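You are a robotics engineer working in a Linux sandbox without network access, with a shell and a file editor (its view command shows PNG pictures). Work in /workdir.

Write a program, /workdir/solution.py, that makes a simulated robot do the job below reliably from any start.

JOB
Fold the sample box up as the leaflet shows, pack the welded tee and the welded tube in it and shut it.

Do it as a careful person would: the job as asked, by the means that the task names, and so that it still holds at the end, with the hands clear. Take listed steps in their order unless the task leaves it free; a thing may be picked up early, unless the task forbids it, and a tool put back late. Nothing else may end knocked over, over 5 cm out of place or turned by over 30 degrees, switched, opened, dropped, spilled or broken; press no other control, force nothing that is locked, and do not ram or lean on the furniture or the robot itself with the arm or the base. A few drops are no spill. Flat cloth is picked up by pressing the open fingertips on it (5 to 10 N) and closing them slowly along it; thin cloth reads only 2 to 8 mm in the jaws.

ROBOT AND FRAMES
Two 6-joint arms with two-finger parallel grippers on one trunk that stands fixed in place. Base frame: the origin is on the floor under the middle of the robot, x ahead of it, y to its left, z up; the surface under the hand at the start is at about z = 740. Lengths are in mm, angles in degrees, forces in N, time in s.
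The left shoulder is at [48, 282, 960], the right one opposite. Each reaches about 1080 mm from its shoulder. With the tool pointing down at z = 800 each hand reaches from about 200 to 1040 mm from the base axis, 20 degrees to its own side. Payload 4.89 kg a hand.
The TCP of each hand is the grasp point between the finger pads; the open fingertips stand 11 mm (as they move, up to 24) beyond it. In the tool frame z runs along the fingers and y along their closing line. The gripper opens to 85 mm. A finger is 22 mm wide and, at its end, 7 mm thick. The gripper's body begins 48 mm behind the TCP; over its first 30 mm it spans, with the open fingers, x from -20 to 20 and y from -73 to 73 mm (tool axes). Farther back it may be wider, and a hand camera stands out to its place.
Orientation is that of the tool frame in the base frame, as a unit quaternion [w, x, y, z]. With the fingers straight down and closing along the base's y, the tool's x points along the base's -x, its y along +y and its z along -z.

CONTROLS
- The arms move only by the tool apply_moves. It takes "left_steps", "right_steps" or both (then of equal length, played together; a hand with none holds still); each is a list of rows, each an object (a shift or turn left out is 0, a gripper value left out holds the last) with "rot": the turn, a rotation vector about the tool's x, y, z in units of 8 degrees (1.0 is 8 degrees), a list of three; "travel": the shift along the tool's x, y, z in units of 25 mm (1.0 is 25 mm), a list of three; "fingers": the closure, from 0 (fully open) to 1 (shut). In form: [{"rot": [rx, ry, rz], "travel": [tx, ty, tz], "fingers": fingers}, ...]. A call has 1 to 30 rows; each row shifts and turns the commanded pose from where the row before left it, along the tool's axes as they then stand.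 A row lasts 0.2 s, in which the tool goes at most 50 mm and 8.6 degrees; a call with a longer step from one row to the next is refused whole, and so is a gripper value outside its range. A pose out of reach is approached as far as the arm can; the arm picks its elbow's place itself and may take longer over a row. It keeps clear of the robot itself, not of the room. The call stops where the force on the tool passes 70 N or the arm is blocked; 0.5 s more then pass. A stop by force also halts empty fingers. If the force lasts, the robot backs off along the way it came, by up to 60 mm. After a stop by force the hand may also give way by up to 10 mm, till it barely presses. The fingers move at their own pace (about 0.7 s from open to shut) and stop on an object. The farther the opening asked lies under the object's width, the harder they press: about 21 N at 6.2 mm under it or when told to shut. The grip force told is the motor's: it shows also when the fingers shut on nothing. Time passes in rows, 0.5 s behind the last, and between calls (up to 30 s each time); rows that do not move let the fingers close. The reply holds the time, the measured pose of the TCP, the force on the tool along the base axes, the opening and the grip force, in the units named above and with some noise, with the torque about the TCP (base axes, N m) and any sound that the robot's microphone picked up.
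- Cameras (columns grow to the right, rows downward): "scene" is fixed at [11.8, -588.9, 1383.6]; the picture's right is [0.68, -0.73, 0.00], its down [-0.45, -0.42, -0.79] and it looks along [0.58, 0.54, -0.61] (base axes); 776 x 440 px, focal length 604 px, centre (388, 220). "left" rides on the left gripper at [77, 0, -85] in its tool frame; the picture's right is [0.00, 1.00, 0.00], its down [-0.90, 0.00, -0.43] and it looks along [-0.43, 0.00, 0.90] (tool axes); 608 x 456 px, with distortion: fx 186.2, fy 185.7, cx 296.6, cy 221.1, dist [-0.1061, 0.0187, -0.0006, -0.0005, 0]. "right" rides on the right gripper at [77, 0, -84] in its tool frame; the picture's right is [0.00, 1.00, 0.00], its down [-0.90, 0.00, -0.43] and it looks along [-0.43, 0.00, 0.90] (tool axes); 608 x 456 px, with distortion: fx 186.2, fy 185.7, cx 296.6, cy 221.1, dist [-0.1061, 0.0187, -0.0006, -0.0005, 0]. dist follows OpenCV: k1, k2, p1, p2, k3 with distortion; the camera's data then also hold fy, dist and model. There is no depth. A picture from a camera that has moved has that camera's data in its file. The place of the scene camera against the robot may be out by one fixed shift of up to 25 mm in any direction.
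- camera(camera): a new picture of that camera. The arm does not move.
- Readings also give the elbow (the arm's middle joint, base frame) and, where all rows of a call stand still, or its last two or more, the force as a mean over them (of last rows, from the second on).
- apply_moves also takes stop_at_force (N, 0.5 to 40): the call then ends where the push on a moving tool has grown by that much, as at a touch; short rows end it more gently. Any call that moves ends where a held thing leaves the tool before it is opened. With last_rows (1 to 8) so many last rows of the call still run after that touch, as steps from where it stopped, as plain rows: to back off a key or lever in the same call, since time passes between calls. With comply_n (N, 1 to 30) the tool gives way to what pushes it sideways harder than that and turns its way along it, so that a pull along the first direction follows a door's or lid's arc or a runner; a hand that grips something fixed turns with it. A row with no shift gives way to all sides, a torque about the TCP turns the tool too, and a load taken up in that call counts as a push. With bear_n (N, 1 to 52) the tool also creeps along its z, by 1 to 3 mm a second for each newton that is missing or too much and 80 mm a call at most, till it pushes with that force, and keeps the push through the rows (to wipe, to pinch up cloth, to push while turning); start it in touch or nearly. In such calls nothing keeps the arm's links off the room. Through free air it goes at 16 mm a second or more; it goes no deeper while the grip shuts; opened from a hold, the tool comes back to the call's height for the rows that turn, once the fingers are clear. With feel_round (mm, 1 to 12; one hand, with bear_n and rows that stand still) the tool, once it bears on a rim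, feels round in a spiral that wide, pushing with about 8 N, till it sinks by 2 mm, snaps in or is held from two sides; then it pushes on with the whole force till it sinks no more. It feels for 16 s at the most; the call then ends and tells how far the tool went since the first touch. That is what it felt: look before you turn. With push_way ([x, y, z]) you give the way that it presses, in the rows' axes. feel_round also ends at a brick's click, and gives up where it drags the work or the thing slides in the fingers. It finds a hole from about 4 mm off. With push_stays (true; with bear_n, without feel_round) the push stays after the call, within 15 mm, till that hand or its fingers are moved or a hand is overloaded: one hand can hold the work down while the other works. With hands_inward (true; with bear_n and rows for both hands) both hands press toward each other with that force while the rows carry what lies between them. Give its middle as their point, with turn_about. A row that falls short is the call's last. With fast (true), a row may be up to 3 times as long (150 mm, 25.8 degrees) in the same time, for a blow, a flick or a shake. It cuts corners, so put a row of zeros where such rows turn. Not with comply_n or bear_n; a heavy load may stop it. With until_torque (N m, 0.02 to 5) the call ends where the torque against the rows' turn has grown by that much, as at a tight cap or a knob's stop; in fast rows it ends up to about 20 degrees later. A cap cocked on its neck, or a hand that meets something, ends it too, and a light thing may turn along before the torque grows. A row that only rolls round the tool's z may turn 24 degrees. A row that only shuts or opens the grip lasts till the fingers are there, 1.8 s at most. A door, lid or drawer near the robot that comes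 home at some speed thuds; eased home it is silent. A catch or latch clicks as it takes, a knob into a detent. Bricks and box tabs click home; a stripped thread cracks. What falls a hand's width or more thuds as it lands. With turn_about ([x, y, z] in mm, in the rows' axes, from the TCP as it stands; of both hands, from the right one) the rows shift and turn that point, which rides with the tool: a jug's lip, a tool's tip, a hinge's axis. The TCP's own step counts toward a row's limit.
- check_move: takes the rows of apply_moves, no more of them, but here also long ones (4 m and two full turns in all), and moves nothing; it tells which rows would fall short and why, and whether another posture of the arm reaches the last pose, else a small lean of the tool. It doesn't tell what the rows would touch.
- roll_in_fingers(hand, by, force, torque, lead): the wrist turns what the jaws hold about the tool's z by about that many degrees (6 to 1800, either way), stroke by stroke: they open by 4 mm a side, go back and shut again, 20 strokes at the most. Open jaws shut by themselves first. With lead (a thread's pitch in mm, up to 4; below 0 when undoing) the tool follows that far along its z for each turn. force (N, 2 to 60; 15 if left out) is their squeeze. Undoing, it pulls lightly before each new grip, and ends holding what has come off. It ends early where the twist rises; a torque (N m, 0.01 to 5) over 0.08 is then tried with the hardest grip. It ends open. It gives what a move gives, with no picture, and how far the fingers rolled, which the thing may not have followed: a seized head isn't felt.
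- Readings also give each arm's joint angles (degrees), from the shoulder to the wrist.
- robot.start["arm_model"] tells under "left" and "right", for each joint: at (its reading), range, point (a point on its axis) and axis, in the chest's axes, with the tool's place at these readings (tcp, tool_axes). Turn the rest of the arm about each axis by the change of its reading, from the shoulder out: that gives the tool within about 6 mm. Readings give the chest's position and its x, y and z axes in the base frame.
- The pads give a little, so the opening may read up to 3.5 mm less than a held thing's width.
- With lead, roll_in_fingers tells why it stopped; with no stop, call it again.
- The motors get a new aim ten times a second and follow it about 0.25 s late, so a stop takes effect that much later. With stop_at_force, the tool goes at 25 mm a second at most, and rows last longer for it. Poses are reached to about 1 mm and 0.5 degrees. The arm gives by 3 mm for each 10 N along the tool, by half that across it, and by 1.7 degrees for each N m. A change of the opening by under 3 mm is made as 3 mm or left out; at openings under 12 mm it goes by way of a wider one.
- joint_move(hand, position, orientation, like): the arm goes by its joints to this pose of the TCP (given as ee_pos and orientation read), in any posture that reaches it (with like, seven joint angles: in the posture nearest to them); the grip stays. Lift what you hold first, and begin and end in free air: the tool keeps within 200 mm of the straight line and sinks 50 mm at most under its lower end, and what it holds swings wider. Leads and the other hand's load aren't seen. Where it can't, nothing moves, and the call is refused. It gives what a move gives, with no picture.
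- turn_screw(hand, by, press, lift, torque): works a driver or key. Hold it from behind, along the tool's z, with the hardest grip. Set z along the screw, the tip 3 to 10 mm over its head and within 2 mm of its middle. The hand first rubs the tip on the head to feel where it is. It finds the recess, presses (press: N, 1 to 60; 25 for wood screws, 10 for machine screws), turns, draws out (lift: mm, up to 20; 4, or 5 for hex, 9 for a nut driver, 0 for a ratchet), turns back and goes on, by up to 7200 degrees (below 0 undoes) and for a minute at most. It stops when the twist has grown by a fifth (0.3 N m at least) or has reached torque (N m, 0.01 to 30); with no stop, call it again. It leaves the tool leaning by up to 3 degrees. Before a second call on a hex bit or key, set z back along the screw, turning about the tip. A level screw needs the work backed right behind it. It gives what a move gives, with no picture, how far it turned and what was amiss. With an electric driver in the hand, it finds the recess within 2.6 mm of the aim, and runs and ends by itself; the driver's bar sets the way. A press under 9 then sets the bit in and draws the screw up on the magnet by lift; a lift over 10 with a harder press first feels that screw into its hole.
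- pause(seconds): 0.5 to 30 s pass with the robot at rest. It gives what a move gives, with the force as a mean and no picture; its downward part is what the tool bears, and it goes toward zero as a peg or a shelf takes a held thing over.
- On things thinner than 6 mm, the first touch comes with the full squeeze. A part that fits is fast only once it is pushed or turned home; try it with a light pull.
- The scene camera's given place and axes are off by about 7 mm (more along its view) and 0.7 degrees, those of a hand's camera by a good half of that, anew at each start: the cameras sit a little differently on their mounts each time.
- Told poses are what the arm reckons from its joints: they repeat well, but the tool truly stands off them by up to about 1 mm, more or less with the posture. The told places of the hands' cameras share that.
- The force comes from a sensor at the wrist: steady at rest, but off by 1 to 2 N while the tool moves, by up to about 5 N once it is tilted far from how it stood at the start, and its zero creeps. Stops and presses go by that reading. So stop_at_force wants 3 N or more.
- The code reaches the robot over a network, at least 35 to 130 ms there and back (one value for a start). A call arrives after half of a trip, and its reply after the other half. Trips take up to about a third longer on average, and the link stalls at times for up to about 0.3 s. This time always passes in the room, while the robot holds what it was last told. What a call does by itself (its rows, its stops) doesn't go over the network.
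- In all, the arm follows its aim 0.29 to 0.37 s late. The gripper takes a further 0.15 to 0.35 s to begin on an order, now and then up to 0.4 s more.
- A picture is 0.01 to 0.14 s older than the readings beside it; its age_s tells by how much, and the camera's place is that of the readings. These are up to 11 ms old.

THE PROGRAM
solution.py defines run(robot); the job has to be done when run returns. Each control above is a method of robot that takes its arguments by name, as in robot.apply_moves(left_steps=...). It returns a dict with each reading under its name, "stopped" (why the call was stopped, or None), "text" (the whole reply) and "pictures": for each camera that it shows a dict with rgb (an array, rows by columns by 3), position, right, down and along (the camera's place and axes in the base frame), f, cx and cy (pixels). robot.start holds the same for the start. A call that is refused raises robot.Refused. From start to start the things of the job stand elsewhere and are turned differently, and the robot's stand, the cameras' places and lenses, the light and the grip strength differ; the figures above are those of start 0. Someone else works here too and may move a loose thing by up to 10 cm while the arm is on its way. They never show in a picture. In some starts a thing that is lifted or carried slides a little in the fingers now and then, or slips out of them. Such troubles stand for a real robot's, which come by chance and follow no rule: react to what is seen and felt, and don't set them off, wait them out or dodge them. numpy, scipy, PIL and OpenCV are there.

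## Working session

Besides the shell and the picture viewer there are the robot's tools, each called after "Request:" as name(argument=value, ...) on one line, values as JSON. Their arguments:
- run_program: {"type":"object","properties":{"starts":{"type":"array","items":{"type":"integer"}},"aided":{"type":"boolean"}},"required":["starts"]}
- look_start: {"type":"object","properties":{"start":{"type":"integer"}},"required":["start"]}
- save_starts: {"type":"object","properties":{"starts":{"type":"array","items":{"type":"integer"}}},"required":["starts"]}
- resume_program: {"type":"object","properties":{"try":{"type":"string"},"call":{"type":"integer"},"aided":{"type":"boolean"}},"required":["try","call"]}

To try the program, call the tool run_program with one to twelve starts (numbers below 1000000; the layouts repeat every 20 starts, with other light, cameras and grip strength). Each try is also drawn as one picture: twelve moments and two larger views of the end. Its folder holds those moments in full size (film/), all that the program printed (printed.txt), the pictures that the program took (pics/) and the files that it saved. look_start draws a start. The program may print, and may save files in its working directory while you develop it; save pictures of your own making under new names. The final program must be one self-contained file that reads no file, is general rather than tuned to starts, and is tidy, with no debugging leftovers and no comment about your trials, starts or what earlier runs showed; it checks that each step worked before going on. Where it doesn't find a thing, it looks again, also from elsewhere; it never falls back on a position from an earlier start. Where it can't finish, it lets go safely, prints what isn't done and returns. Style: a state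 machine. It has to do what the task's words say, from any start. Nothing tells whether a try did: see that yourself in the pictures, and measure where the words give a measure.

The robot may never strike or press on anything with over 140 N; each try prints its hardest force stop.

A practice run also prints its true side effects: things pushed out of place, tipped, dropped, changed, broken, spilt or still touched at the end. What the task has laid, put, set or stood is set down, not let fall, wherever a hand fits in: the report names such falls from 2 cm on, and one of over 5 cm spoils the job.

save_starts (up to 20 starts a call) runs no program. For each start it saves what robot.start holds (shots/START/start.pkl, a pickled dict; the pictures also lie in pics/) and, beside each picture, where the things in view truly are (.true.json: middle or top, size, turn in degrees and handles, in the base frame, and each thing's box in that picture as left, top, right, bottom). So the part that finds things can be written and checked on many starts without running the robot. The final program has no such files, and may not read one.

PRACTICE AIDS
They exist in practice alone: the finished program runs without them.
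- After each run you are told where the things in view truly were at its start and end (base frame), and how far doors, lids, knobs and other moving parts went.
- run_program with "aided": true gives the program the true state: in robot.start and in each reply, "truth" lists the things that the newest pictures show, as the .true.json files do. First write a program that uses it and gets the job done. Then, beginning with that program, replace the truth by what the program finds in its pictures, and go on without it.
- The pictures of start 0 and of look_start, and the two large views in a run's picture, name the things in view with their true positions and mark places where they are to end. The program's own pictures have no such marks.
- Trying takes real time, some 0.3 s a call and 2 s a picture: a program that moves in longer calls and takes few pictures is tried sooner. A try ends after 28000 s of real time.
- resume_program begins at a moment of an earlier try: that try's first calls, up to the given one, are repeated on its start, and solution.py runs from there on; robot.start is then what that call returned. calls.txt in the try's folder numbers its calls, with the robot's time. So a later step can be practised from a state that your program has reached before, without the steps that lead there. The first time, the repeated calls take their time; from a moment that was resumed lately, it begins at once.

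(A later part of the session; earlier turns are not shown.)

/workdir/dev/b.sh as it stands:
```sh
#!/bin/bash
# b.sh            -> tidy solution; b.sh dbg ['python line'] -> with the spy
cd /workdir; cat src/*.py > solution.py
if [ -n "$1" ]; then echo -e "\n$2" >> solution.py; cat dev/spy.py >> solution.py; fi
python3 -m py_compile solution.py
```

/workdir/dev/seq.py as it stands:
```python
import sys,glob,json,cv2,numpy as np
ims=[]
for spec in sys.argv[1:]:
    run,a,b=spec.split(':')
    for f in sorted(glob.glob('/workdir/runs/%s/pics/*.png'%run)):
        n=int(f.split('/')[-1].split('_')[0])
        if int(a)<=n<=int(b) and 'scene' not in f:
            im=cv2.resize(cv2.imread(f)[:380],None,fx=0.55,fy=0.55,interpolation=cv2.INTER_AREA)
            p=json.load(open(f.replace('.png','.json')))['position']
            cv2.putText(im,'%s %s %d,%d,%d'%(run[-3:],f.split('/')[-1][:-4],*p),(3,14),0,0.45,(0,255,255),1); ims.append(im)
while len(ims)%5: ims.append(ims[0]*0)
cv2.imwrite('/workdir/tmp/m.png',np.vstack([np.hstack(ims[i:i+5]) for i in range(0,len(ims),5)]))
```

```bash
cd /workdir; cut -c1-200 runs/087_start613/brief.txt; python3 dev/seq.py 087_start613:0:700
```

```text
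start side-=89 side+=89 front=89 top=86 inner=93 lid=28 flap=54 wing-=103 wing+=103 fe-=90 fe+=90 @424,-29,741/-1/0 tee@509,-439,750/180/0 tube@575,-319,750/2/0
#444 0s look BF q0.87 424,-29/-1.3 x+0.3 y+0.0 yaw-0.3 back=42 lid=27(28) flap=57(54)
== pack #444 0s
#446 0s look BF q0.87 424,-29/-1.3 x+0.4 y-0.0 yaw-0.3 back=42 lid=28(28) flap=55(54)
#454 part tube m0.74 L0 578 -318 2 err 3 1 0
#457 pregrip m0.89 moved -2 -1 -1
#460 1083s put_in.carry r tip 19 -167 32 F 0 -0 1 w0 oF -1 0 0 | tube@473,-204,750/1/90 ['stopped in row 13 (right hand): the held thing left the tool; the comm']
#460 TROUBLE the right hand was stopped (stopped in row 13 (right hand): the held thing left the tool; the commanded pose is now the measured one)
== pack #468 1096s
#472 1101s look BF q0.82 424,-29/-1.3 x+0.0 y+0.3 yaw-0.3 back=42(41) lid=27(28) flap=52(54)
#474 part tube m0.96 L0 472 -204 182 err -2 0 1
#477 pregrip m0.96 moved 1 0 -1
#486 1126s look BF q0.85 424,-29/-1.2 x+0.1 y+0.2 yaw-0.2 back=42(41) lid=28(28) flap=54(54)
#489 part tee m0.98 L0 510 -440 178 err 1 -0 -2
#492 pregrip m0.99 moved 0 0 2
#502 1156s look BF q0.87 424,-29/-1.3 x+0.3 y+0.2 yaw-0.3 back=42(41) lid=27(28) flap=53(54)
#504 part tee m1.00 L0 425 -53 179 err 2 -0 0
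#506 part tube m0.95 L0 428 2 179 err 2 2 0
== shut #506 1162s
#509 1164s look BF q0.87 424,-29/-1.3 x+0.2 y+0.2 yaw-0.3 back=42(41) lid=28(28) flap=51(54)
#516 1186s fold.shut_lid r tip -1 -72 63 F 1 0 0 w67 oF -1 1 0 |  ['stopped in row 5 (right hand): the held thing left the tool; the comma']
#522 1202s fold.shut_lid r tip 0 -85 55 F 1 1 0 w0 oF -1 1 3 | flap=92 @424,-30,741/-1/0 tee@423,-54,753/179/0 tube@426,0,753/-2/90 ['stopped in row 4 (left hand): the held thing left the tool; the co
#534 1233s look BF q0.76 424,-30/-1.3 x+0.2 y-0.1 yaw-0.3 back=89(88) lid=87(94) flap=86(86)
end #534 1233s x=424 y=-30 yaw=-1 side-=90 side+=90 front=89 back=88 top=87 inner=92 lid=94 flap=86 wing-=102 wing+=102 fe-=90 fe+=90 be-=89 be+=89
```

View /workdir/tmp/m.png

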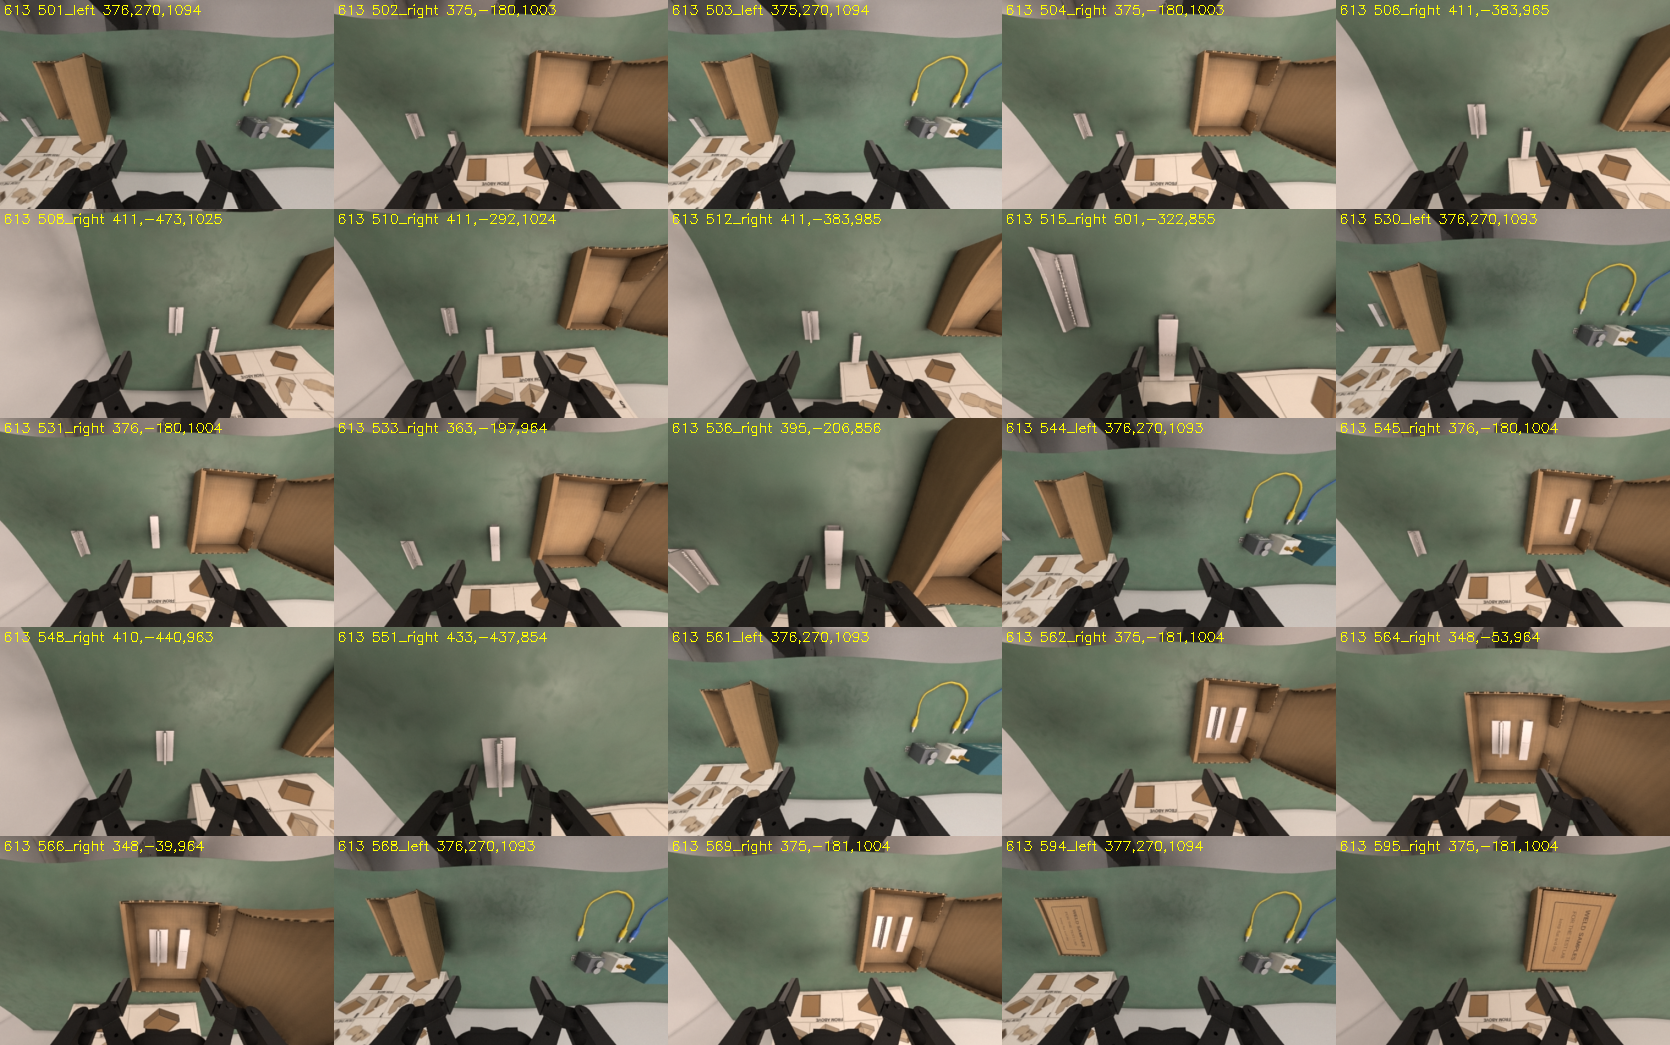

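```bash
cd /workdir; dev/b.sh; awk 'length>130' solution.py | wc -l; md5sum solution.py; cp solution.py tmp/final_088.py; cp -r src tmp/src_088; diff tmp/final_085.py solution.py
```

```text
0
6ad051c44fc42001b6ecd4e0a8988076  solution.py
176a177,181
>     def bulky(self):
>         """The cells of all that hides the table and is too broad for a part, such as the leaflet."""
>         disc = cv2.getStructuringElement(cv2.MORPH_ELLIPSE, (23, 23))
>         return cv2.morphologyEx((~self.table).astype(np.uint8), cv2.MORPH_OPEN, disc) > 0
> 
477c482
<     """All that could be this part lying at a level above the table, by what a view shows."""
---
>     """All that could be this part lying at a level above the table, by itself or against something, in a view."""
479a485,486
>     trust = {cv2.minAreaRect(patch[:, :2].astype(np.float32)): weight
>              for weight, mask in ((0.92, chart.other & ~chart.bulky()), (1, chart.other)) for patch in chart.patches(mask, 9)}
481,483c488,489
<     for patch in chart.patches(chart.other, 9):
<         (x, y), sizes, angle = cv2.minAreaRect(patch[:, :2].astype(np.float32))
<         if 60 < max(sizes) < 140 and min(sizes) < 80 and np.linalg.norm(patch[0] - view.frame()[0]) < 700:
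---
>     for ((x, y), sizes, angle), weight in trust.items():
>         if 60 < max(sizes) < 140 and min(sizes) < 80 and np.linalg.norm([x, y, TABLE] - view.frame()[0]) < 700:
485c491
<             parts += [Part(length, section, level, x, y, yaw).fit(view, odds) for section, odds in stances]
---
>             parts += [Part(length, section, level, x, y, yaw).fit(view, weight * odds) for section, odds in stances]
```

Request:
run_program(starts=[700,701,702,703,704,705,706,707,708,709])

```text
start 700: the program ran to its end; ended at 1145 s after 465 calls; force stops 0; side effects: none; picture: runs/088_start700/film.png
truly, at the start (base frame, mm): sample box middle [448.0, -33.0, 741.0], turned -20.0 degrees; welded tee middle [546.0, -344.0, 750.0], turned -30.0 degrees; sample box inside top [448.0, -31.0, 743.0], turned -20.0 degrees; welded tube middle [487.0, 327.0, 750.0], turned -147.0 degrees; sample box right front ear middle [521.0, -173.0, 741.0], turned to -0.0 degrees (shut 90.0, open 0.0); sample box right side middle [557.0, -72.0, 741.0], turned to 0.0 degrees (shut 90.0, open 0.0); sample box right lid wing middle [619.0, 130.0, 741.0], turned to 0.0 degrees (shut 90.0, open 0.0); sample box wall top middle [403.0, -159.0, 741.0], turned to -0.0 degrees (shut 90.0, open 0.0); sample box inner wall middle [393.0, -185.0, 741.0], turned to 0.0 degrees (shut 90.0, open 0.0); sample box front wall middle [412.0, -133.0, 741.0], turned to -0.0 degrees (shut 90.0, open 0.0); leaflet middle [754.0, -13.0, 873.0], turned -89.0 degrees; sample box lid middle [518.0, 162.0, 741.0], turned to 0.0 degrees (shut 90.0, open 0.0); sample box lid flap middle [550.0, 253.0, 741.0], turned to 0.0 degrees (shut 90.0, open 0.0); sample box right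 back ear middle [593.0, 28.0, 741.0], turned to 0.0 degrees (shut 90.0, open 0.0); sample box back wall middle [484.0, 67.0, 741.0], turned to -0.0 degrees (shut 90.0, open 0.0); sample box left lid wing middle [419.0, 201.0, 741.0], turned to 0.0 degrees (shut 90.0, open 0.0)
truly, at the end (base frame, mm): sample box inside top [477.0, -31.0, 743.0], turned -1.0 degrees; sample box wall top middle [476.0, -111.0, 791.0], turned to 89.9 degrees (shut 90.0, open 0.0); sample box front wall middle [476.0, -114.0, 766.0], turned to 89.4 degrees (shut 90.0, open 0.0); sample box inner wall middle [476.0, -107.0, 766.0], turned to 89.2 degrees (shut 90.0, open 0.0); sample box lid flap middle [476.0, -103.0, 767.0], turned to 86.2 degrees (shut 90.0, open 0.0); sample box lid middle [477.0, -25.0, 789.0], turned to 93.5 degrees (shut 90.0, open 0.0); sample box right side middle [569.0, -33.0, 766.0], turned to 89.4 degrees (shut 90.0, open 0.0); sample box left lid wing middle [394.0, -27.0, 771.0], turned to 102.5 degrees (shut 90.0, open 0.0); sample box left side middle [385.0, -31.0, 766.0], turned to 89.6 degrees (shut 90.0, open 0.0); sample box back wall middle [478.0, 50.0, 766.0], turned to 87.6 degrees (shut 90.0, open 0.0); leaflet middle [754.0, -13.0, 873.0], turned -89.0 degrees; yellow plug middle [493.0, 626.0, 748.0], turned -90.0 degrees
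truly, parts that move: sample box right front ear turns from 90 (shut) to 0 (open) degrees: -0 at the start, -68.3 to 155.8 on the way, 89.6 at the end; sample box right side turns from 90 (shut) to 0 (open) degrees: 0 at the start, 0 to 157.6 on the way, 89.4 at the end; sample box right lid wing turns from 90 (shut) to 0 (open) degrees: 0 at the start, 0 to 172 on the way, 102.5 at the end; sample box wall top turns from 90 (shut) to 0 (open) degrees: -0 at the start, -0 to 98.7 on the way, 89.9 at the end; sample box inner wall turns from 90 (shut) to 0 (open) degrees: 0 at the start, -3.8 to 109.8 on the way, 89.2 at the end; sample box front wall turns from 90 (shut) to 0 (open) degrees: -0 at the start, -0.2 to 90.9 on the way, 89.4 at the end; sample box lid turns from 90 (shut) to 0 (open) degrees: 0 at the start, -0.3 to 93.5 on the way, 93.5 at the end; sample box lid flap turns from 90 (shut) to 0 (open) degrees: 0 at the start, -4.9 to 99.2 on the way, 86.2 at the end
Could not stand the side walls up: the side panel did not come off the table.
The box is folded, packed and shut.

start 701: the program ran to its end; ended at 1147 s after 452 calls; force stops 0; side effects: none; picture: runs/088_start701/film.png
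truly, at the start (base frame, mm): sample box middle [491.0, 70.0, 741.0], turned 0.0 degrees; welded tee middle [471.0, -298.0, 750.0], turned 55.0 degrees; sample box inside top [491.0, 72.0, 743.0], turned 0.0 degrees; welded tube middle [393.0, 436.0, 750.0], turned -96.0 degrees; sample box inner wall middle [492.0, -91.0, 741.0], turned to 0.0 degrees (shut 90.0, open 0.0); sample box wall top middle [492.0, -64.0, 741.0], turned to -0.0 degrees (shut 90.0, open 0.0); sample box right front ear middle [608.0, -36.0, 741.0], turned to -0.0 degrees (shut 90.0, open 0.0); sample box front wall middle [492.0, -36.0, 741.0], turned to -0.0 degrees (shut 90.0, open 0.0); sample box right side middle [607.0, 71.0, 741.0], turned to 0.0 degrees (shut 90.0, open 0.0); sample box right lid wing middle [596.0, 281.0, 741.0], turned to 0.0 degrees (shut 90.0, open 0.0); leaflet middle [762.0, 90.0, 873.0], turned -91.0 degrees; sample box left front ear middle [376.0, -38.0, 741.0], turned to -0.0 degrees (shut 90.0, open 0.0); sample box lid middle [490.0, 278.0, 741.0], turned to 0.0 degrees (shut 90.0, open 0.0); sample box lid flap middle [489.0, 374.0, 741.0], turned to 0.0 degrees (shut 90.0, open 0.0); sample box right back ear middle [606.0, 177.0, 741.0], turned to 0.0 degrees (shut 90.0, open 0.0); sample box back wall middle [490.0, 177.0, 741.0], turned to -0.0 degrees (shut 90.0, open 0.0)
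truly, at the end (base frame, mm): sample box inside top [480.0, 4.0, 743.0], turned 0.0 degrees; sample box wall top middle [479.0, -76.0, 791.0], turned to 86.9 degrees (shut 90.0, open 0.0); sample box front wall middle [479.0, -80.0, 766.0], turned to 89.4 degrees (shut 90.0, open 0.0); sample box inner wall middle [479.0, -72.0, 767.0], turned to 92.2 degrees (shut 90.0, open 0.0); sample box lid flap middle [479.0, -68.0, 767.0], turned to 85.9 degrees (shut 90.0, open 0.0); sample box lid middle [480.0, 9.0, 789.0], turned to 93.8 degrees (shut 90.0, open 0.0); sample box right side middle [571.0, 2.0, 766.0], turned to 89.8 degrees (shut 90.0, open 0.0); sample box left lid wing middle [397.0, 7.0, 770.0], turned to 102.5 degrees (shut 90.0, open 0.0); sample box left side middle [388.0, 3.0, 766.0], turned to 89.6 degrees (shut 90.0, open 0.0); sample box back wall middle [480.0, 85.0, 766.0], turned to 87.6 degrees (shut 90.0, open 0.0); leaflet middle [762.0, 90.0, 873.0], turned -91.0 degrees
truly, parts that move: sample box inner wall turns from 90 (shut) to 0 (open) degrees: 0 at the start, -5 to 109.2 on the way, 92.2 at the end; sample box wall top turns from 90 (shut) to 0 (open) degrees: -0 at the start, -0 to 99.1 on the way, 86.9 at the end; sample box right front ear turns from 90 (shut) to 0 (open) degrees: -0 at the start, -68.4 to 155.8 on the way, 89.6 at the end; sample box front wall turns from 90 (shut) to 0 (open) degrees: -0 at the start, -0.2 to 90.8 on the way, 89.4 at the end; sample box right side turns from 90 (shut) to 0 (open) degrees: 0 at the start, 0 to 157.6 on the way, 89.8 at the end; sample box right lid wing turns from 90 (shut) to 0 (open) degrees: 0 at the start, -0.2 to 171.4 on the way, 102.3 at the end; sample box left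 front ear turns from 90 (shut) to 0 (open) degrees: -0 at the start, -68.6 to 158.8 on the way, 89.6 at the end; sample box lid turns from 90 (shut) to 0 (open) degrees: 0 at the start, -0.3 to 93.8 on the way, 93.8 at the end
Could not pack the tee and the tube: the right hand was stopped (stopped in row 14 (right hand): the held thing left the tool; the commanded pose is now the measured one).
The box is folded, packed and shut.

start 702: the program ran to its end; ended at 1058 s after 419 calls; force stops 0; side effects: none; picture: runs/088_start702/film.png
truly, at the start (base frame, mm): sample box middle [408.0, 65.0, 741.0], turned 5.0 degrees; welded tee middle [607.0, -299.0, 750.0], turned -19.0 degrees; sample box inside top [408.0, 67.0, 743.0], turned 5.0 degrees; welded tube middle [490.0, 498.0, 750.0], turned 15.0 degrees; sample box right front ear middle [533.0, -32.0, 741.0], turned to -0.0 degrees (shut 90.0, open 0.0); sample box inner wall middle [422.0, -96.0, 741.0], turned to 0.0 degrees (shut 90.0, open 0.0); sample box wall top middle [420.0, -69.0, 741.0], turned to -0.0 degrees (shut 90.0, open 0.0); sample box front wall middle [417.0, -41.0, 741.0], turned to -0.0 degrees (shut 90.0, open 0.0); sample box right lid wing middle [495.0, 284.0, 741.0], turned to 0.0 degrees (shut 90.0, open 0.0); leaflet middle [720.0, 46.0, 873.0], turned -92.0 degrees; sample box right side middle [524.0, 75.0, 741.0], turned to 0.0 degrees (shut 90.0, open 0.0); sample box lid flap middle [381.0, 368.0, 741.0], turned to 0.0 degrees (shut 90.0, open 0.0); sample box right back ear middle [514.0, 180.0, 741.0], turned to 0.0 degrees (shut 90.0, open 0.0); sample box lid middle [390.0, 271.0, 741.0], turned to 0.0 degrees (shut 90.0, open 0.0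); sample box left front ear middle [302.0, -52.0, 741.0], turned to -0.0 degrees (shut 90.0, open 0.0); sample box back wall middle [399.0, 171.0, 741.0], turned to -0.0 degrees (shut 90.0, open 0.0)
truly, at the end (base frame, mm): sample box middle [426.0, 16.0, 741.0], turned 0.0 degrees; sample box inside top [426.0, 18.0, 743.0], turned 0.0 degrees; sample box wall top middle [426.0, -62.0, 791.0], turned to 89.5 degrees (shut 90.0, open 0.0); sample box front wall middle [426.0, -66.0, 766.0], turned to 89.4 degrees (shut 90.0, open 0.0); sample box inner wall middle [426.0, -58.0, 766.0], turned to 89.7 degrees (shut 90.0, open 0.0); sample box lid flap middle [426.0, -54.0, 766.0], turned to 85.8 degrees (shut 90.0, open 0.0); sample box lid middle [426.0, 23.0, 788.0], turned to 93.9 degrees (shut 90.0, open 0.0); sample box right side middle [518.0, 16.0, 766.0], turned to 89.5 degrees (shut 90.0, open 0.0); sample box left lid wing middle [343.0, 20.0, 770.0], turned to 102.5 degrees (shut 90.0, open 0.0); sample box left side middle [334.0, 16.0, 766.0], turned to 89.5 degrees (shut 90.0, open 0.0); sample box back wall middle [426.0, 99.0, 766.0], turned to 87.6 degrees (shut 90.0, open 0.0); leaflet middle [720.0, 46.0, 873.0], turned -92.0 degrees; yellow plug middle [443.0, 676.0, 748.0], turned -90.0 degrees
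truly, parts that move: sample box right front ear turns from 90 (shut) to 0 (open) degrees: -0 at the start, -69.6 to 156 on the way, 89.6 at the end; sample box inner wall turns from 90 (shut) to 0 (open) degrees: 0 at the start, -3.9 to 109 on the way, 89.7 at the end; sample box wall top turns from 90 (shut) to 0 (open) degrees: -0 at the start, -0 to 98.8 on the way, 89.5 at the end; sample box front wall turns from 90 (shut) to 0 (open) degrees: -0 at the start, -0.2 to 90.8 on the way, 89.4 at the end; sample box right lid wing turns from 90 (shut) to 0 (open) degrees: 0 at the start, 0 to 172 on the way, 102.5 at the end; sample box right side turns from 90 (shut) to 0 (open) degrees: 0 at the start, 0 to 158 on the way, 89.5 at the end; sample box lid flap turns from 90 (shut) to 0 (open) degrees: 0 at the start, -0.1 to 101.8 on the way, 85.8 at the end; sample box right back ear turns from 90 (shut) to 0 (open) degrees: 0 at the start, -69.6 to 156.4 on the way, 89.4 at the end
The box is folded, packed and shut.

start 703: the program ran to its end; ended at 310 s after 198 calls; force stops 0; side effects: none; picture: runs/088_start703/film.png
truly, at the start (base frame, mm): sample box middle [468.0, -41.0, 741.0], turned 17.0 degrees; welded tee middle [327.0, -296.0, 750.0], turned 152.0 degrees; sample box inside top [468.0, -40.0, 743.0], turned 17.0 degrees; welded tube middle [574.0, 280.0, 750.0], turned 84.0 degrees; sample box right front ear middle [610.0, -111.0, 741.0], turned to -0.0 degrees (shut 90.0, open 0.0); sample box inner wall middle [515.0, -196.0, 741.0], turned to -0.0 degrees (shut 90.0, open 0.0); leaflet middle [727.0, 2.0, 873.0], turned -89.0 degrees; sample box wall top middle [507.0, -170.0, 741.0], turned to -0.0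 degrees (shut 90.0, open 0.0); sample box front wall middle [499.0, -143.0, 741.0], turned to -0.0 degrees (shut 90.0, open 0.0); sample box right lid wing middle [509.0, 191.0, 741.0], turned to 0.0 degrees (shut 90.0, open 0.0); sample box right back ear middle [549.0, 93.0, 742.0], turned to 0.0 degrees (shut 90.0, open 0.0); sample box lid middle [408.0, 157.0, 741.0], turned to 0.0 degrees (shut 90.0, open 0.0); sample box back wall middle [438.0, 60.0, 741.0], turned to -0.0 degrees (shut 90.0, open 0.0); sample box right side middle [580.0, -8.0, 741.0], turned to 0.0 degrees (shut 90.0, open 0.0); sample box lid flap middle [381.0, 249.0, 742.0], turned to 0.0 degrees (shut 90.0, open 0.0); sample box left front ear middle [388.0, -178.0, 742.0], turned to 0.0 degrees (shut 90.0, open 0.0)
truly, at the end (base frame, mm): sample box middle [468.0, -41.0, 741.0], turned 17.0 degrees; welded tee middle [327.0, -296.0, 750.0], turned 152.0 degrees; sample box inside top [468.0, -40.0, 743.0], turned 17.0 degrees; welded tube middle [598.0, 202.0, 750.0], turned 85.0 degrees; sample box lid flap middle [381.0, 249.0, 742.0], turned to 0.0 degrees (shut 90.0, open 0.0); sample box right lid wing middle [509.0, 191.0, 741.0], turned to 0.0 degrees (shut 90.0, open 0.0); sample box lid middle [408.0, 157.0, 741.0], turned to 0.0 degrees (shut 90.0, open 0.0); sample box inner wall middle [515.0, -196.0, 741.0], turned to -0.0 degrees (shut 90.0, open 0.0); sample box left front ear middle [388.0, -178.0, 742.0], turned to 0.0 degrees (shut 90.0, open 0.0); sample box wall top middle [507.0, -170.0, 741.0], turned to -0.0 degrees (shut 90.0, open 0.0); sample box right back ear middle [549.0, 93.0, 742.0], turned to 0.0 degrees (shut 90.0, open 0.0); sample box left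 lid wing middle [306.0, 130.0, 741.0], turned to 0.0 degrees (shut 90.0, open 0.0); sample box front wall middle [499.0, -143.0, 741.0], turned to -0.0 degrees (shut 90.0, open 0.0); sample box back wall middle [438.0, 60.0, 741.0], turned to -0.0 degrees (shut 90.0, open 0.0); sample box left back ear middle [327.0, 26.0, 742.0], turned to 0.0 degrees (shut 90.0, open 0.0); sample box right front ear middle [610.0, -111.0, 741.0], turned to -0.0 degrees (shut 90.0, open 0.0)
truly, parts that move: sample box right front ear turns from 90 (shut) to 0 (open) degrees: -0 at the start, -0 to -0 on the way, -0 at the end; sample box inner wall turns from 90 (shut) to 0 (open) degrees: -0 at the start, -0 to -0 on the way, -0 at the end; sample box wall top turns from 90 (shut) to 0 (open) degrees: -0 at the start, -0 to -0 on the way, -0 at the end; sample box front wall turns from 90 (shut) to 0 (open) degrees: -0 at the start, -0 to -0 on the way, -0 at the end; sample box right lid wing turns from 90 (shut) to 0 (open) degrees: 0 at the start, 0 to 0 on the way, 0 at the end; sample box right back ear turns from 90 (shut) to 0 (open) degrees: 0 at the start, 0 to 0 on the way, 0 at the end; sample box lid turns from 90 (shut) to 0 (open) degrees: 0 at the start, 0 to 0 on the way, 0 at the end; sample box back wall turns from 90 (shut) to 0 (open) degrees: -0 at the start, -0 to -0 on the way, -0 at the end
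Could not make room for the folding: the tube is no longer where it was seen.
Could not make room for the folding: the tube is not to be seen.
Could not make room for the folding: the tube is not to be seen.
Could not make room for the folding: the tube is not to be seen.
Could not make room for the folding: the tube is not to be seen.
Could not make room for the folding: the tube is not to be seen.
Could not make room for the folding: the tube is not to be seen.
Could not make room for the folding: the tube is not to be seen.
Not done: make room for the folding; stand the side walls up; turn the back ears in; turn the front ears in; stand the front wall up; roll the inner wall over and lock it; stand the back wall and the lid up; bend the lid's wings in; bend the lid's flap in; pack the tee and the tube; shut the lid.

start 704: the program ran to its end; ended at 1091 s after 434 calls; force stops 0; side effects: none; picture: runs/088_start704/film.png
truly, at the start (base frame, mm): sample box middle [600.0, -7.0, 741.0], turned 16.0 degrees; welded tee middle [682.0, -359.0, 750.0], turned 163.0 degrees; sample box inside top [600.0, -5.0, 743.0], turned 16.0 degrees; welded tube middle [711.0, 364.0, 750.0], turned -1.0 degrees; sample box lid flap middle [516.0, 285.0, 741.0], turned to 0.0 degrees (shut 90.0, open 0.0); sample box lid middle [543.0, 193.0, 741.0], turned to 0.0 degrees (shut 90.0, open 0.0); sample box right lid wing middle [644.0, 225.0, 741.0], turned to 0.0 degrees (shut 90.0, open 0.0); sample box inner wall middle [645.0, -162.0, 741.0], turned to 0.0 degrees (shut 90.0, open 0.0); sample box wall top middle [637.0, -135.0, 741.0], turned to -0.0 degrees (shut 90.0, open 0.0); sample box left lid wing middle [440.0, 166.0, 741.0],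 turned to 0.0 degrees (shut 90.0, open 0.0); sample box back wall middle [571.0, 96.0, 741.0], turned to -0.0 degrees (shut 90.0, open 0.0); sample box front wall middle [630.0, -109.0, 741.0], turned to -0.0 degrees (shut 90.0, open 0.0); sample box right back ear middle [682.0, 127.0, 741.0], turned to 0.0 degrees (shut 90.0, open 0.0); sample box left front ear middle [518.0, -142.0, 741.0], turned to -0.0 degrees (shut 90.0, open 0.0); sample box right front ear middle [741.0, -78.0, 741.0], turned to -0.0 degrees (shut 90.0, open 0.0); sample box left back ear middle [460.0, 63.0, 741.0], turned to 0.0 degrees (shut 90.0, open 0.0)
truly, at the end (base frame, mm): sample box inside top [576.0, -8.0, 743.0], turned 1.0 degrees; sample box wall top middle [578.0, -88.0, 791.0], turned to 86.2 degrees (shut 90.0, open 0.0); sample box front wall middle [578.0, -91.0, 766.0], turned to 89.4 degrees (shut 90.0, open 0.0); sample box inner wall middle [578.0, -84.0, 767.0], turned to 93.0 degrees (shut 90.0, open 0.0); sample box lid flap middle [578.0, -80.0, 766.0], turned to 85.8 degrees (shut 90.0, open 0.0); sample box lid middle [576.0, -2.0, 788.0], turned to 93.9 degrees (shut 90.0, open 0.0); sample box right side middle [668.0, -7.0, 766.0], turned to 89.5 degrees (shut 90.0, open 0.0); sample box left lid wing middle [493.0, -7.0, 770.0], turned to 102.4 degrees (shut 90.0, open 0.0); sample box left side middle [484.0, -12.0, 766.0], turned to 89.5 degrees (shut 90.0, open 0.0); sample box back wall middle [574.0, 73.0, 766.0], turned to 87.6 degrees (shut 90.0, open 0.0); leaflet middle [864.0, -8.0, 873.0], turned -85.0 degrees; yellow plug middle [593.0, 627.0, 748.0], turned -90.0 degrees
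truly, parts that move: sample box lid flap turns from 90 (shut) to 0 (open) degrees: 0 at the start, -2.7 to 98.2 on the way, 85.8 at the end; sample box lid turns from 90 (shut) to 0 (open) degrees: 0 at the start, -0.3 to 93.9 on the way, 93.9 at the end; sample box right lid wing turns from 90 (shut) to 0 (open) degrees: 0 at the start, 0 to 172 on the way, 102.6 at the end; sample box inner wall turns from 90 (shut) to 0 (open) degrees: 0 at the start, -2.6 to 108.7 on the way, 93 at the end; sample box wall top turns from 90 (shut) to 0 (open) degrees: -0 at the start, -0 to 98.5 on the way, 86.2 at the end; sample box left lid wing turns from 90 (shut) to 0 (open) degrees: 0 at the start, -0.2 to 172 on the way, 102.4 at the end; sample box back wall turns from 90 (shut) to 0 (open) degrees: -0 at the start, -0 to 90.5 on the way, 87.6 at the end; sample box front wall turns from 90 (shut) to 0 (open) degrees: -0 at the start, -0.2 to 91.1 on the way, 89.4 at the end
The box is folded, packed and shut.

start 705: the program ran to its end; ended at 1278 s after 535 calls; force stops 0; side effects: none; picture: runs/088_start705/film.png
truly, at the start (base frame, mm): sample box middle [491.0, -98.0, 741.0], turned 26.0 degrees; welded tee middle [601.0, -388.0, 750.0], turned 39.0 degrees; sample box inside top [490.0, -97.0, 743.0], turned 26.0 degrees; welded tube middle [509.0, 312.0, 750.0], turned 152.0 degrees; sample box right lid wing middle [493.0, 137.0, 741.0], turned to 0.0 degrees (shut 90.0, open 0.0); sample box right back ear middle [549.0, 48.0, 741.0], turned to 0.0 degrees (shut 90.0, open 0.0); sample box lid middle [400.0, 88.0, 741.0], turned to 0.0 degrees (shut 90.0, open 0.0); sample box lid flap middle [357.0, 175.0, 741.0],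 turned to 0.0 degrees (shut 90.0, open 0.0); sample box inner wall middle [562.0, -243.0, 741.0], turned to -0.0 degrees (shut 90.0, open 0.0); sample box back wall middle [444.0, -3.0, 741.0], turned to -0.0 degrees (shut 90.0, open 0.0); sample box wall top middle [550.0, -219.0, 741.0], turned to -0.0 degrees (shut 90.0, open 0.0); sample box right side middle [595.0, -47.0, 741.0], turned to 0.0 degrees (shut 90.0, open 0.0); sample box front wall middle [538.0, -194.0, 741.0], turned to -0.0 degrees (shut 90.0, open 0.0); sample box right front ear middle [642.0, -144.0, 741.0], turned to -0.0 degrees (shut 90.0, open 0.0); sample box left lid wing middle [303.0, 44.0, 741.0], turned to 0.0 degrees (shut 90.0, open 0.0); sample box left front ear middle [434.0, -246.0, 741.0], turned to -0.0 degrees (shut 90.0, open 0.0)
truly, at the end (base frame, mm): sample box middle [530.0, -34.0, 741.0], turned 0.0 degrees; sample box inside top [530.0, -33.0, 743.0], turned 0.0 degrees; sample box wall top middle [530.0, -113.0, 791.0], turned to 88.8 degrees (shut 90.0, open 0.0); sample box front wall middle [530.0, -116.0, 766.0], turned to 89.4 degrees (shut 90.0, open 0.0); sample box inner wall middle [530.0, -109.0, 767.0], turned to 90.4 degrees (shut 90.0, open 0.0); sample box lid flap middle [530.0, -105.0, 768.0], turned to 86.3 degrees (shut 90.0, open 0.0); sample box lid middle [530.0, -27.0, 789.0], turned to 93.4 degrees (shut 90.0, open 0.0); sample box right side middle [622.0, -35.0, 766.0], turned to 89.4 degrees (shut 90.0, open 0.0); sample box left lid wing middle [447.0, -30.0, 771.0], turned to 102.5 degrees (shut 90.0, open 0.0); sample box left side middle [438.0, -34.0, 766.0], turned to 89.4 degrees (shut 90.0, open 0.0); sample box back wall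 middle [530.0, 48.0, 766.0], turned to 87.5 degrees (shut 90.0, open 0.0); sample box left back ear middle [466.0, 44.0, 766.0], turned to 89.4 degrees (shut 90.0, open 0.0); leaflet middle [822.0, -89.0, 873.0], turned -91.0 degrees; yellow plug middle [543.0, 576.0, 748.0], turned -90.0 degrees
truly, parts that move: sample box right lid wing turns from 90 (shut) to 0 (open) degrees: 0 at the start, 0 to 172 on the way, 102.5 at the end; sample box right back ear turns from 90 (shut) to 0 (open) degrees: 0 at the start, -68 to 156.9 on the way, 89.4 at the end; sample box lid turns from 90 (shut) to 0 (open) degrees: 0 at the start, -0.3 to 93.4 on the way, 93.4 at the end; sample box lid flap turns from 90 (shut) to 0 (open) degrees: 0 at the start, -4.2 to 96.6 on the way, 86.3 at the end; sample box inner wall turns from 90 (shut) to 0 (open) degrees: -0 at the start, -4 to 109.7 on the way, 90.4 at the end; sample box back wall turns from 90 (shut) to 0 (open) degrees: -0 at the start, -0 to 90.5 on the way, 87.5 at the end; sample box wall top turns from 90 (shut) to 0 (open) degrees: -0 at the start, -0 to 98.3 on the way, 88.8 at the end; sample box right side turns from 90 (shut) to 0 (open) degrees: 0 at the start, 0 to 157.5 on the way, 89.4 at the end
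Could not make room for the folding: the tube is no longer where it was seen.
Could not make room for the folding: the right hand does not get to its place.
While drawing back: the right hand does not get to its place.
Could not make room for the folding: the left hand was stopped (stopped in row 9 (left hand): the held thing left the tool; the commanded pose is now the measured one).
The box is folded, packed and shut.

start 706: the program ran to its end; ended at 1104 s after 427 calls; force stops 0; side effects: none; picture: runs/088_start706/film.png
truly, at the start (base frame, mm): sample box middle [478.0, -122.0, 741.0], turned 3.0 degrees; welded tee middle [616.0, -494.0, 750.0], turned -148.0 degrees; sample box inside top [477.0, -120.0, 743.0], turned 3.0 degrees; welded tube middle [467.0, 309.0, 750.0], turned 88.0 degrees; sample box right lid wing middle [572.0, 94.0, 741.0], turned to 0.0 degrees (shut 90.0, open 0.0); sample box lid middle [467.0, 85.0, 741.0], turned to 0.0 degrees (shut 90.0, open 0.0); sample box lid flap middle [462.0, 182.0, 741.0], turned to 0.0 degrees (shut 90.0, open 0.0); sample box right back ear middle [588.0, -10.0, 741.0], turned to 0.0 degrees (shut 90.0, open 0.0); sample box inner wall middle [486.0, -283.0, 741.0], turned to 0.0 degrees (shut 90.0, open 0.0); sample box back wall middle [472.0, -15.0, 741.0], turned to -0.0 degrees (shut 90.0, open 0.0); sample box wall top middle [484.0, -256.0, 741.0], turned to -0.0 degrees (shut 90.0, open 0.0); sample box front wall middle [483.0, -228.0, 741.0], turned to -0.0 degrees (shut 90.0, open 0.0); sample box left lid wing middle [361.0, 83.0, 741.0], turned to 0.0 degrees (shut 90.0, open 0.0); sample box right front ear middle [599.0, -223.0, 741.0], turned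 to -0.0 degrees (shut 90.0, open 0.0); sample box right side middle [594.0, -116.0, 741.0], turned to 0.0 degrees (shut 90.0, open 0.0); sample box left back ear middle [356.0, -22.0, 741.0], turned to 0.0 degrees (shut 90.0, open 0.0)
truly, at the end (base frame, mm): sample box inside top [479.0, -31.0, 743.0], turned 2.0 degrees; sample box wall top middle [481.0, -111.0, 791.0], turned to 89.8 degrees (shut 90.0, open 0.0); sample box front wall middle [481.0, -114.0, 766.0], turned to 89.4 degrees (shut 90.0, open 0.0); sample box inner wall middle [481.0, -107.0, 766.0], turned to 89.4 degrees (shut 90.0, open 0.0); sample box lid flap middle [481.0, -103.0, 767.0], turned to 86.1 degrees (shut 90.0, open 0.0); sample box lid middle [478.0, -25.0, 789.0], turned to 93.6 degrees (shut 90.0, open 0.0); sample box right side middle [570.0, -30.0, 766.0], turned to 89.4 degrees (shut 90.0, open 0.0); sample box left lid wing middle [395.0, -30.0, 770.0], turned to 101.5 degrees (shut 90.0, open 0.0); sample box left side middle [387.0, -35.0, 766.0], turned to 89.4 degrees (shut 90.0, open 0.0); leaflet middle [758.0, -122.0, 873.0], turned -90.0 degrees; sample box back wall middle [476.0, 50.0, 766.0], turned to 87.6 degrees (shut 90.0, open 0.0); yellow plug middle [493.0, 526.0, 748.0], turned -90.0 degrees
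truly, parts that move: sample box right lid wing turns from 90 (shut) to 0 (open) degrees: 0 at the start, 0 to 172 on the way, 102.6 at the end; sample box lid turns from 90 (shut) to 0 (open) degrees: 0 at the start, -0.3 to 93.6 on the way, 93.6 at the end; sample box lid flap turns from 90 (shut) to 0 (open) degrees: 0 at the start, -5.2 to 97.6 on the way, 86.1 at the end; sample box right back ear turns from 90 (shut) to 0 (open) degrees: 0 at the start, -68.8 to 157.3 on the way, 89.3 at the end; sample box inner wall turns from 90 (shut) to 0 (open) degrees: 0 at the start, -5.1 to 108.9 on the way, 89.4 at the end; sample box back wall turns from 90 (shut) to 0 (open) degrees: -0 at the start, -0 to 90.5 on the way, 87.6 at the end; sample box wall top turns from 90 (shut) to 0 (open) degrees: -0 at the start, -0 to 98.5 on the way, 89.8 at the end; sample box front wall turns from 90 (shut) to 0 (open) degrees: -0 at the start, -0.2 to 90.8 on the way, 89.4 at the end
The box is folded, packed and shut.

start 707: the program ran to its end; ended at 1122 s after 467 calls; force stops 0; side effects: none; picture: runs/088_start707/film.png
truly, at the start (base frame, mm): sample box middle [576.0, -132.0, 741.0], turned 7.0 degrees; welded tee middle [535.0, -410.0, 750.0], turned 77.0 degrees; sample box inside top [576.0, -130.0, 743.0], turned 7.0 degrees; welded tube middle [510.0, 354.0, 750.0], turned -9.0 degrees; sample box lid middle [549.0, 74.0, 741.0], turned to 0.0 degrees (shut 90.0, open 0.0); sample box lid flap middle [537.0, 170.0, 741.0], turned to 0.0 degrees (shut 90.0, open 0.0); sample box right lid wing middle [654.0, 90.0, 741.0], turned to 0.0 degrees (shut 90.0, open 0.0); sample box left lid wing middle [444.0, 64.0, 741.0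], turned to 0.0 degrees (shut 90.0, open 0.0); sample box back wall middle [562.0, -26.0, 741.0], turned to -0.0 degrees (shut 90.0, open 0.0); sample box inner wall middle [596.0, -292.0, 741.0], turned to 0.0 degrees (shut 90.0, open 0.0); sample box left front ear middle [474.0, -253.0, 741.0], turned to -0.0 degrees (shut 90.0, open 0.0); sample box wall top middle [593.0, -265.0, 741.0], turned to -0.0 degrees (shut 90.0, open 0.0); sample box right back ear middle [677.0, -12.0, 741.0], turned to 0.0 degrees (shut 90.0, open 0.0); sample box left back ear middle [447.0, -42.0, 741.0], turned to 0.0 degrees (shut 90.0, open 0.0); sample box front wall middle [589.0, -237.0, 741.0], turned to -0.0 degrees (shut 90.0, open 0.0); leaflet middle [821.0, -49.0, 873.0], turned -89.0 degrees
truly, at the end (base frame, mm): sample box middle [531.0, -32.0, 741.0], turned 0.0 degrees; sample box inside top [531.0, -30.0, 743.0], turned 0.0 degrees; sample box wall top middle [531.0, -110.0, 791.0], turned to 87.4 degrees (shut 90.0, open 0.0); sample box front wall middle [531.0, -114.0, 766.0], turned to 89.4 degrees (shut 90.0, open 0.0); sample box inner wall middle [531.0, -106.0, 767.0], turned to 91.7 degrees (shut 90.0, open 0.0); sample box lid flap middle [531.0, -102.0, 767.0], turned to 86.0 degrees (shut 90.0, open 0.0); sample box lid middle [531.0, -25.0, 789.0], turned to 93.7 degrees (shut 90.0, open 0.0); sample box right side middle [623.0, -32.0, 766.0], turned to 89.5 degrees (shut 90.0, open 0.0); sample box left lid wing middle [448.0, -27.0, 770.0], turned to 102.5 degrees (shut 90.0, open 0.0); sample box left side middle [439.0, -31.0, 766.0], turned to 89.5 degrees (shut 90.0, open 0.0); sample box back wall middle [532.0, 51.0, 766.0], turned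 to 87.6 degrees (shut 90.0, open 0.0); leaflet middle [821.0, -49.0, 873.0], turned -89.0 degrees; yellow plug middle [543.0, 577.0, 748.0], turned -90.0 degrees
truly, parts that move: sample box lid turns from 90 (shut) to 0 (open) degrees: 0 at the start, -0.3 to 93.7 on the way, 93.7 at the end; sample box lid flap turns from 90 (shut) to 0 (open) degrees: 0 at the start, -4.1 to 100.5 on the way, 86 at the end; sample box right lid wing turns from 90 (shut) to 0 (open) degrees: 0 at the start, 0 to 172 on the way, 102.7 at the end; sample box left lid wing turns from 90 (shut) to 0 (open) degrees: 0 at the start, 0 to 172 on the way, 102.5 at the end; sample box back wall turns from 90 (shut) to 0 (open) degrees: -0 at the start, -0 to 90.5 on the way, 87.6 at the end; sample box inner wall turns from 90 (shut) to 0 (open) degrees: 0 at the start, -1.5 to 110.8 on the way, 91.7 at the end; sample box left front ear turns from 90 (shut) to 0 (open) degrees: -0 at the start, -69.3 to 157.1 on the way, 89.6 at the end; sample box wall top turns from 90 (shut) to 0 (open) degrees: -0 at the start, -0 to 97.3 on the way, 87.4 at the end
The box is folded, packed and shut.

start 708: the program ran to its end; ended at 1305 s after 510 calls; force stops 0; side effects: none; picture: runs/088_start708/film.png
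truly, at the start (base frame, mm): sample box middle [575.0, -95.0, 741.0], turned -12.0 degrees; welded tee middle [609.0, -363.0, 750.0], turned -34.0 degrees; sample box inside top [575.0, -94.0, 743.0], turned -12.0 degrees; welded tube middle [590.0, 335.0, 750.0], turned 25.0 degrees; sample box lid middle [618.0, 108.0, 741.0], turned to 0.0 degrees (shut 90.0, open 0.0); sample box lid flap middle [638.0, 202.0, 741.0], turned to 0.0 degrees (shut 90.0, open 0.0); sample box right lid wing middle [722.0, 89.0, 741.0], turned to 0.0 degrees (shut 90.0, open 0.0); sample box left lid wing middle [515.0, 132.0, 741.0], turned to 0.0 degrees (shut 90.0, open 0.0); sample box back wall middle [597.0, 9.0, 741.0], turned to -0.0 degrees (shut 90.0, open 0.0); sample box right back ear middle [710.0, -16.0, 741.0], turned to 0.0 degrees (shut 90.0, open 0.0); sample box left back ear middle [483.0, 32.0, 741.0], turned to 0.0 degrees (shut 90.0, open 0.0); leaflet middle [872.0, -38.0, 873.0], turned -88.0 degrees; sample box inner wall middle [542.0, -253.0, 741.0], turned to 0.0 degrees (shut 90.0, open 0.0); sample box wall top middle [547.0, -227.0, 741.0], turned to -0.0 degrees (shut 90.0, open 0.0); sample box front wall middle [553.0, -199.0, 741.0], turned to -0.0 degrees (shut 90.0, open 0.0); sample box left front ear middle [439.0, -176.0, 741.0], turned to -0.0 degrees (shut 90.0, open 0.0)
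truly, at the end (base frame, mm): sample box inside top [579.0, -49.0, 743.0], turned -2.0 degrees; sample box wall top middle [576.0, -129.0, 791.0], turned to 88.0 degrees (shut 90.0, open 0.0); sample box front wall middle [576.0, -132.0, 766.0], turned to 89.4 degrees (shut 90.0, open 0.0); sample box inner wall middle [576.0, -125.0, 767.0], turned to 91.2 degrees (shut 90.0, open 0.0); sample box lid flap middle [576.0, -121.0, 767.0], turned to 85.9 degrees (shut 90.0, open 0.0); sample box lid middle [579.0, -43.0, 789.0], turned to 93.8 degrees (shut 90.0, open 0.0); sample box right side middle [671.0, -54.0, 766.0], turned to 89.5 degrees (shut 90.0, open 0.0); sample box left lid wing middle [496.0, -43.0, 770.0], turned to 102.6 degrees (shut 90.0, open 0.0); sample box left side middle [487.0, -47.0, 766.0], turned to 89.5 degrees (shut 90.0, open 0.0); sample box back wall middle [583.0, 32.0, 766.0], turned to 87.6 degrees (shut 90.0, open 0.0); leaflet middle [872.0, -38.0, 873.0], turned -88.0 degrees; yellow plug middle [593.0, 626.0, 748.0], turned -90.0 degrees
truly, parts that move: sample box lid turns from 90 (shut) to 0 (open) degrees: 0 at the start, -0.3 to 93.8 on the way, 93.8 at the end; sample box lid flap turns from 90 (shut) to 0 (open) degrees: 0 at the start, -3.9 to 100.7 on the way, 85.9 at the end; sample box right lid wing turns from 90 (shut) to 0 (open) degrees: 0 at the start, 0 to 172 on the way, 102.5 at the end; sample box left lid wing turns from 90 (shut) to 0 (open) degrees: 0 at the start, 0 to 172 on the way, 102.6 at the end; sample box back wall turns from 90 (shut) to 0 (open) degrees: -0 at the start, -0 to 90.5 on the way, 87.6 at the end; sample box right back ear turns from 90 (shut) to 0 (open) degrees: 0 at the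 start, -65.9 to 157.6 on the way, 89.4 at the end; sample box left back ear turns from 90 (shut) to 0 (open) degrees: 0 at the start, -68.3 to 157.1 on the way, 89.3 at the end; sample box inner wall turns from 90 (shut) to 0 (open) degrees: 0 at the start, -4.1 to 109.2 on the way, 91.2 at the end
Could not roll the inner wall over and lock it: the rolled front wall is 17 mm thick.
The box is folded, packed and shut.

start 709: the program ran to its end; ended at 1130 s after 486 calls; force stops 0; side effects: none; picture: runs/088_start709/film.png
truly, at the start (base frame, mm): sample box middle [527.0, -54.0, 741.0], turned -15.0 degrees; welded tee middle [608.0, -318.0, 750.0], turned -58.0 degrees; sample box inside top [528.0, -53.0, 743.0], turned -15.0 degrees; welded tube middle [560.0, 356.0, 750.0], turned 169.0 degrees; sample box lid flap middle [606.0, 239.0, 741.0], turned to 0.0 degrees (shut 90.0, open 0.0); sample box lid middle [581.0, 146.0, 741.0], turned to 0.0 degrees (shut 90.0, open 0.0); sample box right lid wing middle [684.0, 121.0, 741.0], turned to 0.0 degrees (shut 90.0, open 0.0); sample box left lid wing middle [480.0, 177.0, 741.0], turned to 0.0 degrees (shut 90.0, open 0.0); sample box back wall middle [555.0, 48.0, 741.0], turned to -0.0 degrees (shut 90.0, open 0.0); sample box right back ear middle [667.0, 18.0, 741.0], turned to 0.0 degrees (shut 90.0, open 0.0); sample box left back ear middle [443.0, 78.0, 741.0], turned to 0.0 degrees (shut 90.0, open 0.0); sample box inner wall middle [485.0, -210.0, 741.0], turned to 0.0 degrees (shut 90.0, open 0.0); sample box right front ear middle [611.0, -188.0, 741.0], turned to -0.0 degrees (shut 90.0, open 0.0); sample box wall top middle [492.0, -184.0, 741.0], turned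 to -0.0 degrees (shut 90.0, open 0.0); sample box front wall middle [500.0, -157.0, 741.0], turned to -0.0 degrees (shut 90.0, open 0.0); sample box right side middle [639.0, -84.0, 741.0], turned to 0.0 degrees (shut 90.0, open 0.0)
truly, at the end (base frame, mm): sample box inside top [531.0, -34.0, 743.0], turned -1.0 degrees; sample box wall top middle [529.0, -114.0, 791.0], turned to 89.2 degrees (shut 90.0, open 0.0); sample box front wall middle [529.0, -117.0, 766.0], turned to 89.4 degrees (shut 90.0, open 0.0); sample box inner wall middle [529.0, -110.0, 766.0], turned to 90.0 degrees (shut 90.0, open 0.0); sample box lid flap middle [530.0, -105.0, 766.0], turned to 85.7 degrees (shut 90.0, open 0.0); sample box lid middle [532.0, -28.0, 788.0], turned to 94.0 degrees (shut 90.0, open 0.0); sample box right side middle [623.0, -38.0, 766.0], turned to 89.5 degrees (shut 90.0, open 0.0); sample box left lid wing middle [449.0, -29.0, 770.0], turned to 102.6 degrees (shut 90.0, open 0.0); sample box left side middle [440.0, -33.0, 766.0], turned to 89.5 degrees (shut 90.0, open 0.0); sample box back wall middle [534.0, 47.0, 766.0], turned to 87.6 degrees (shut 90.0, open 0.0); leaflet middle [818.0, -102.0, 873.0], turned -86.0 degrees; yellow plug middle [543.0, 576.0, 748.0], turned -90.0 degrees
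truly, parts that move: sample box lid flap turns from 90 (shut) to 0 (open) degrees: 0 at the start, -3.2 to 99.3 on the way, 85.7 at the end; sample box lid turns from 90 (shut) to 0 (open) degrees: 0 at the start, -0.3 to 94 on the way, 94 at the end; sample box right lid wing turns from 90 (shut) to 0 (open) degrees: 0 at the start, 0 to 172 on the way, 102.5 at the end; sample box left lid wing turns from 90 (shut) to 0 (open) degrees: 0 at the start, 0 to 172 on the way, 102.6 at the end; sample box back wall turns from 90 (shut) to 0 (open) degrees: -0 at the start, -0 to 90.5 on the way, 87.6 at the end; sample box right back ear turns from 90 (shut) to 0 (open) degrees: 0 at the start, -60.9 to 157.1 on the way, 89.4 at the end; sample box left back ear turns from 90 (shut) to 0 (open) degrees: 0 at the start, -67.6 to 157 on the way, 89.3 at the end; sample box inner wall turns from 90 (shut) to 0 (open) degrees: 0 at the start, -4.3 to 108.1 on the way, 90 at the end
Could not pack the tee and the tube: the tee is no longer where it was seen.
The box is folded, packed and shut.
```

```bash
cd /workdir; python3 dev/seq.py 088_start703:36:110; cp tmp/m.png tmp/m1.png;  python3 dev/seq.py 088_start705:36:150
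```

```text
(no output)
```

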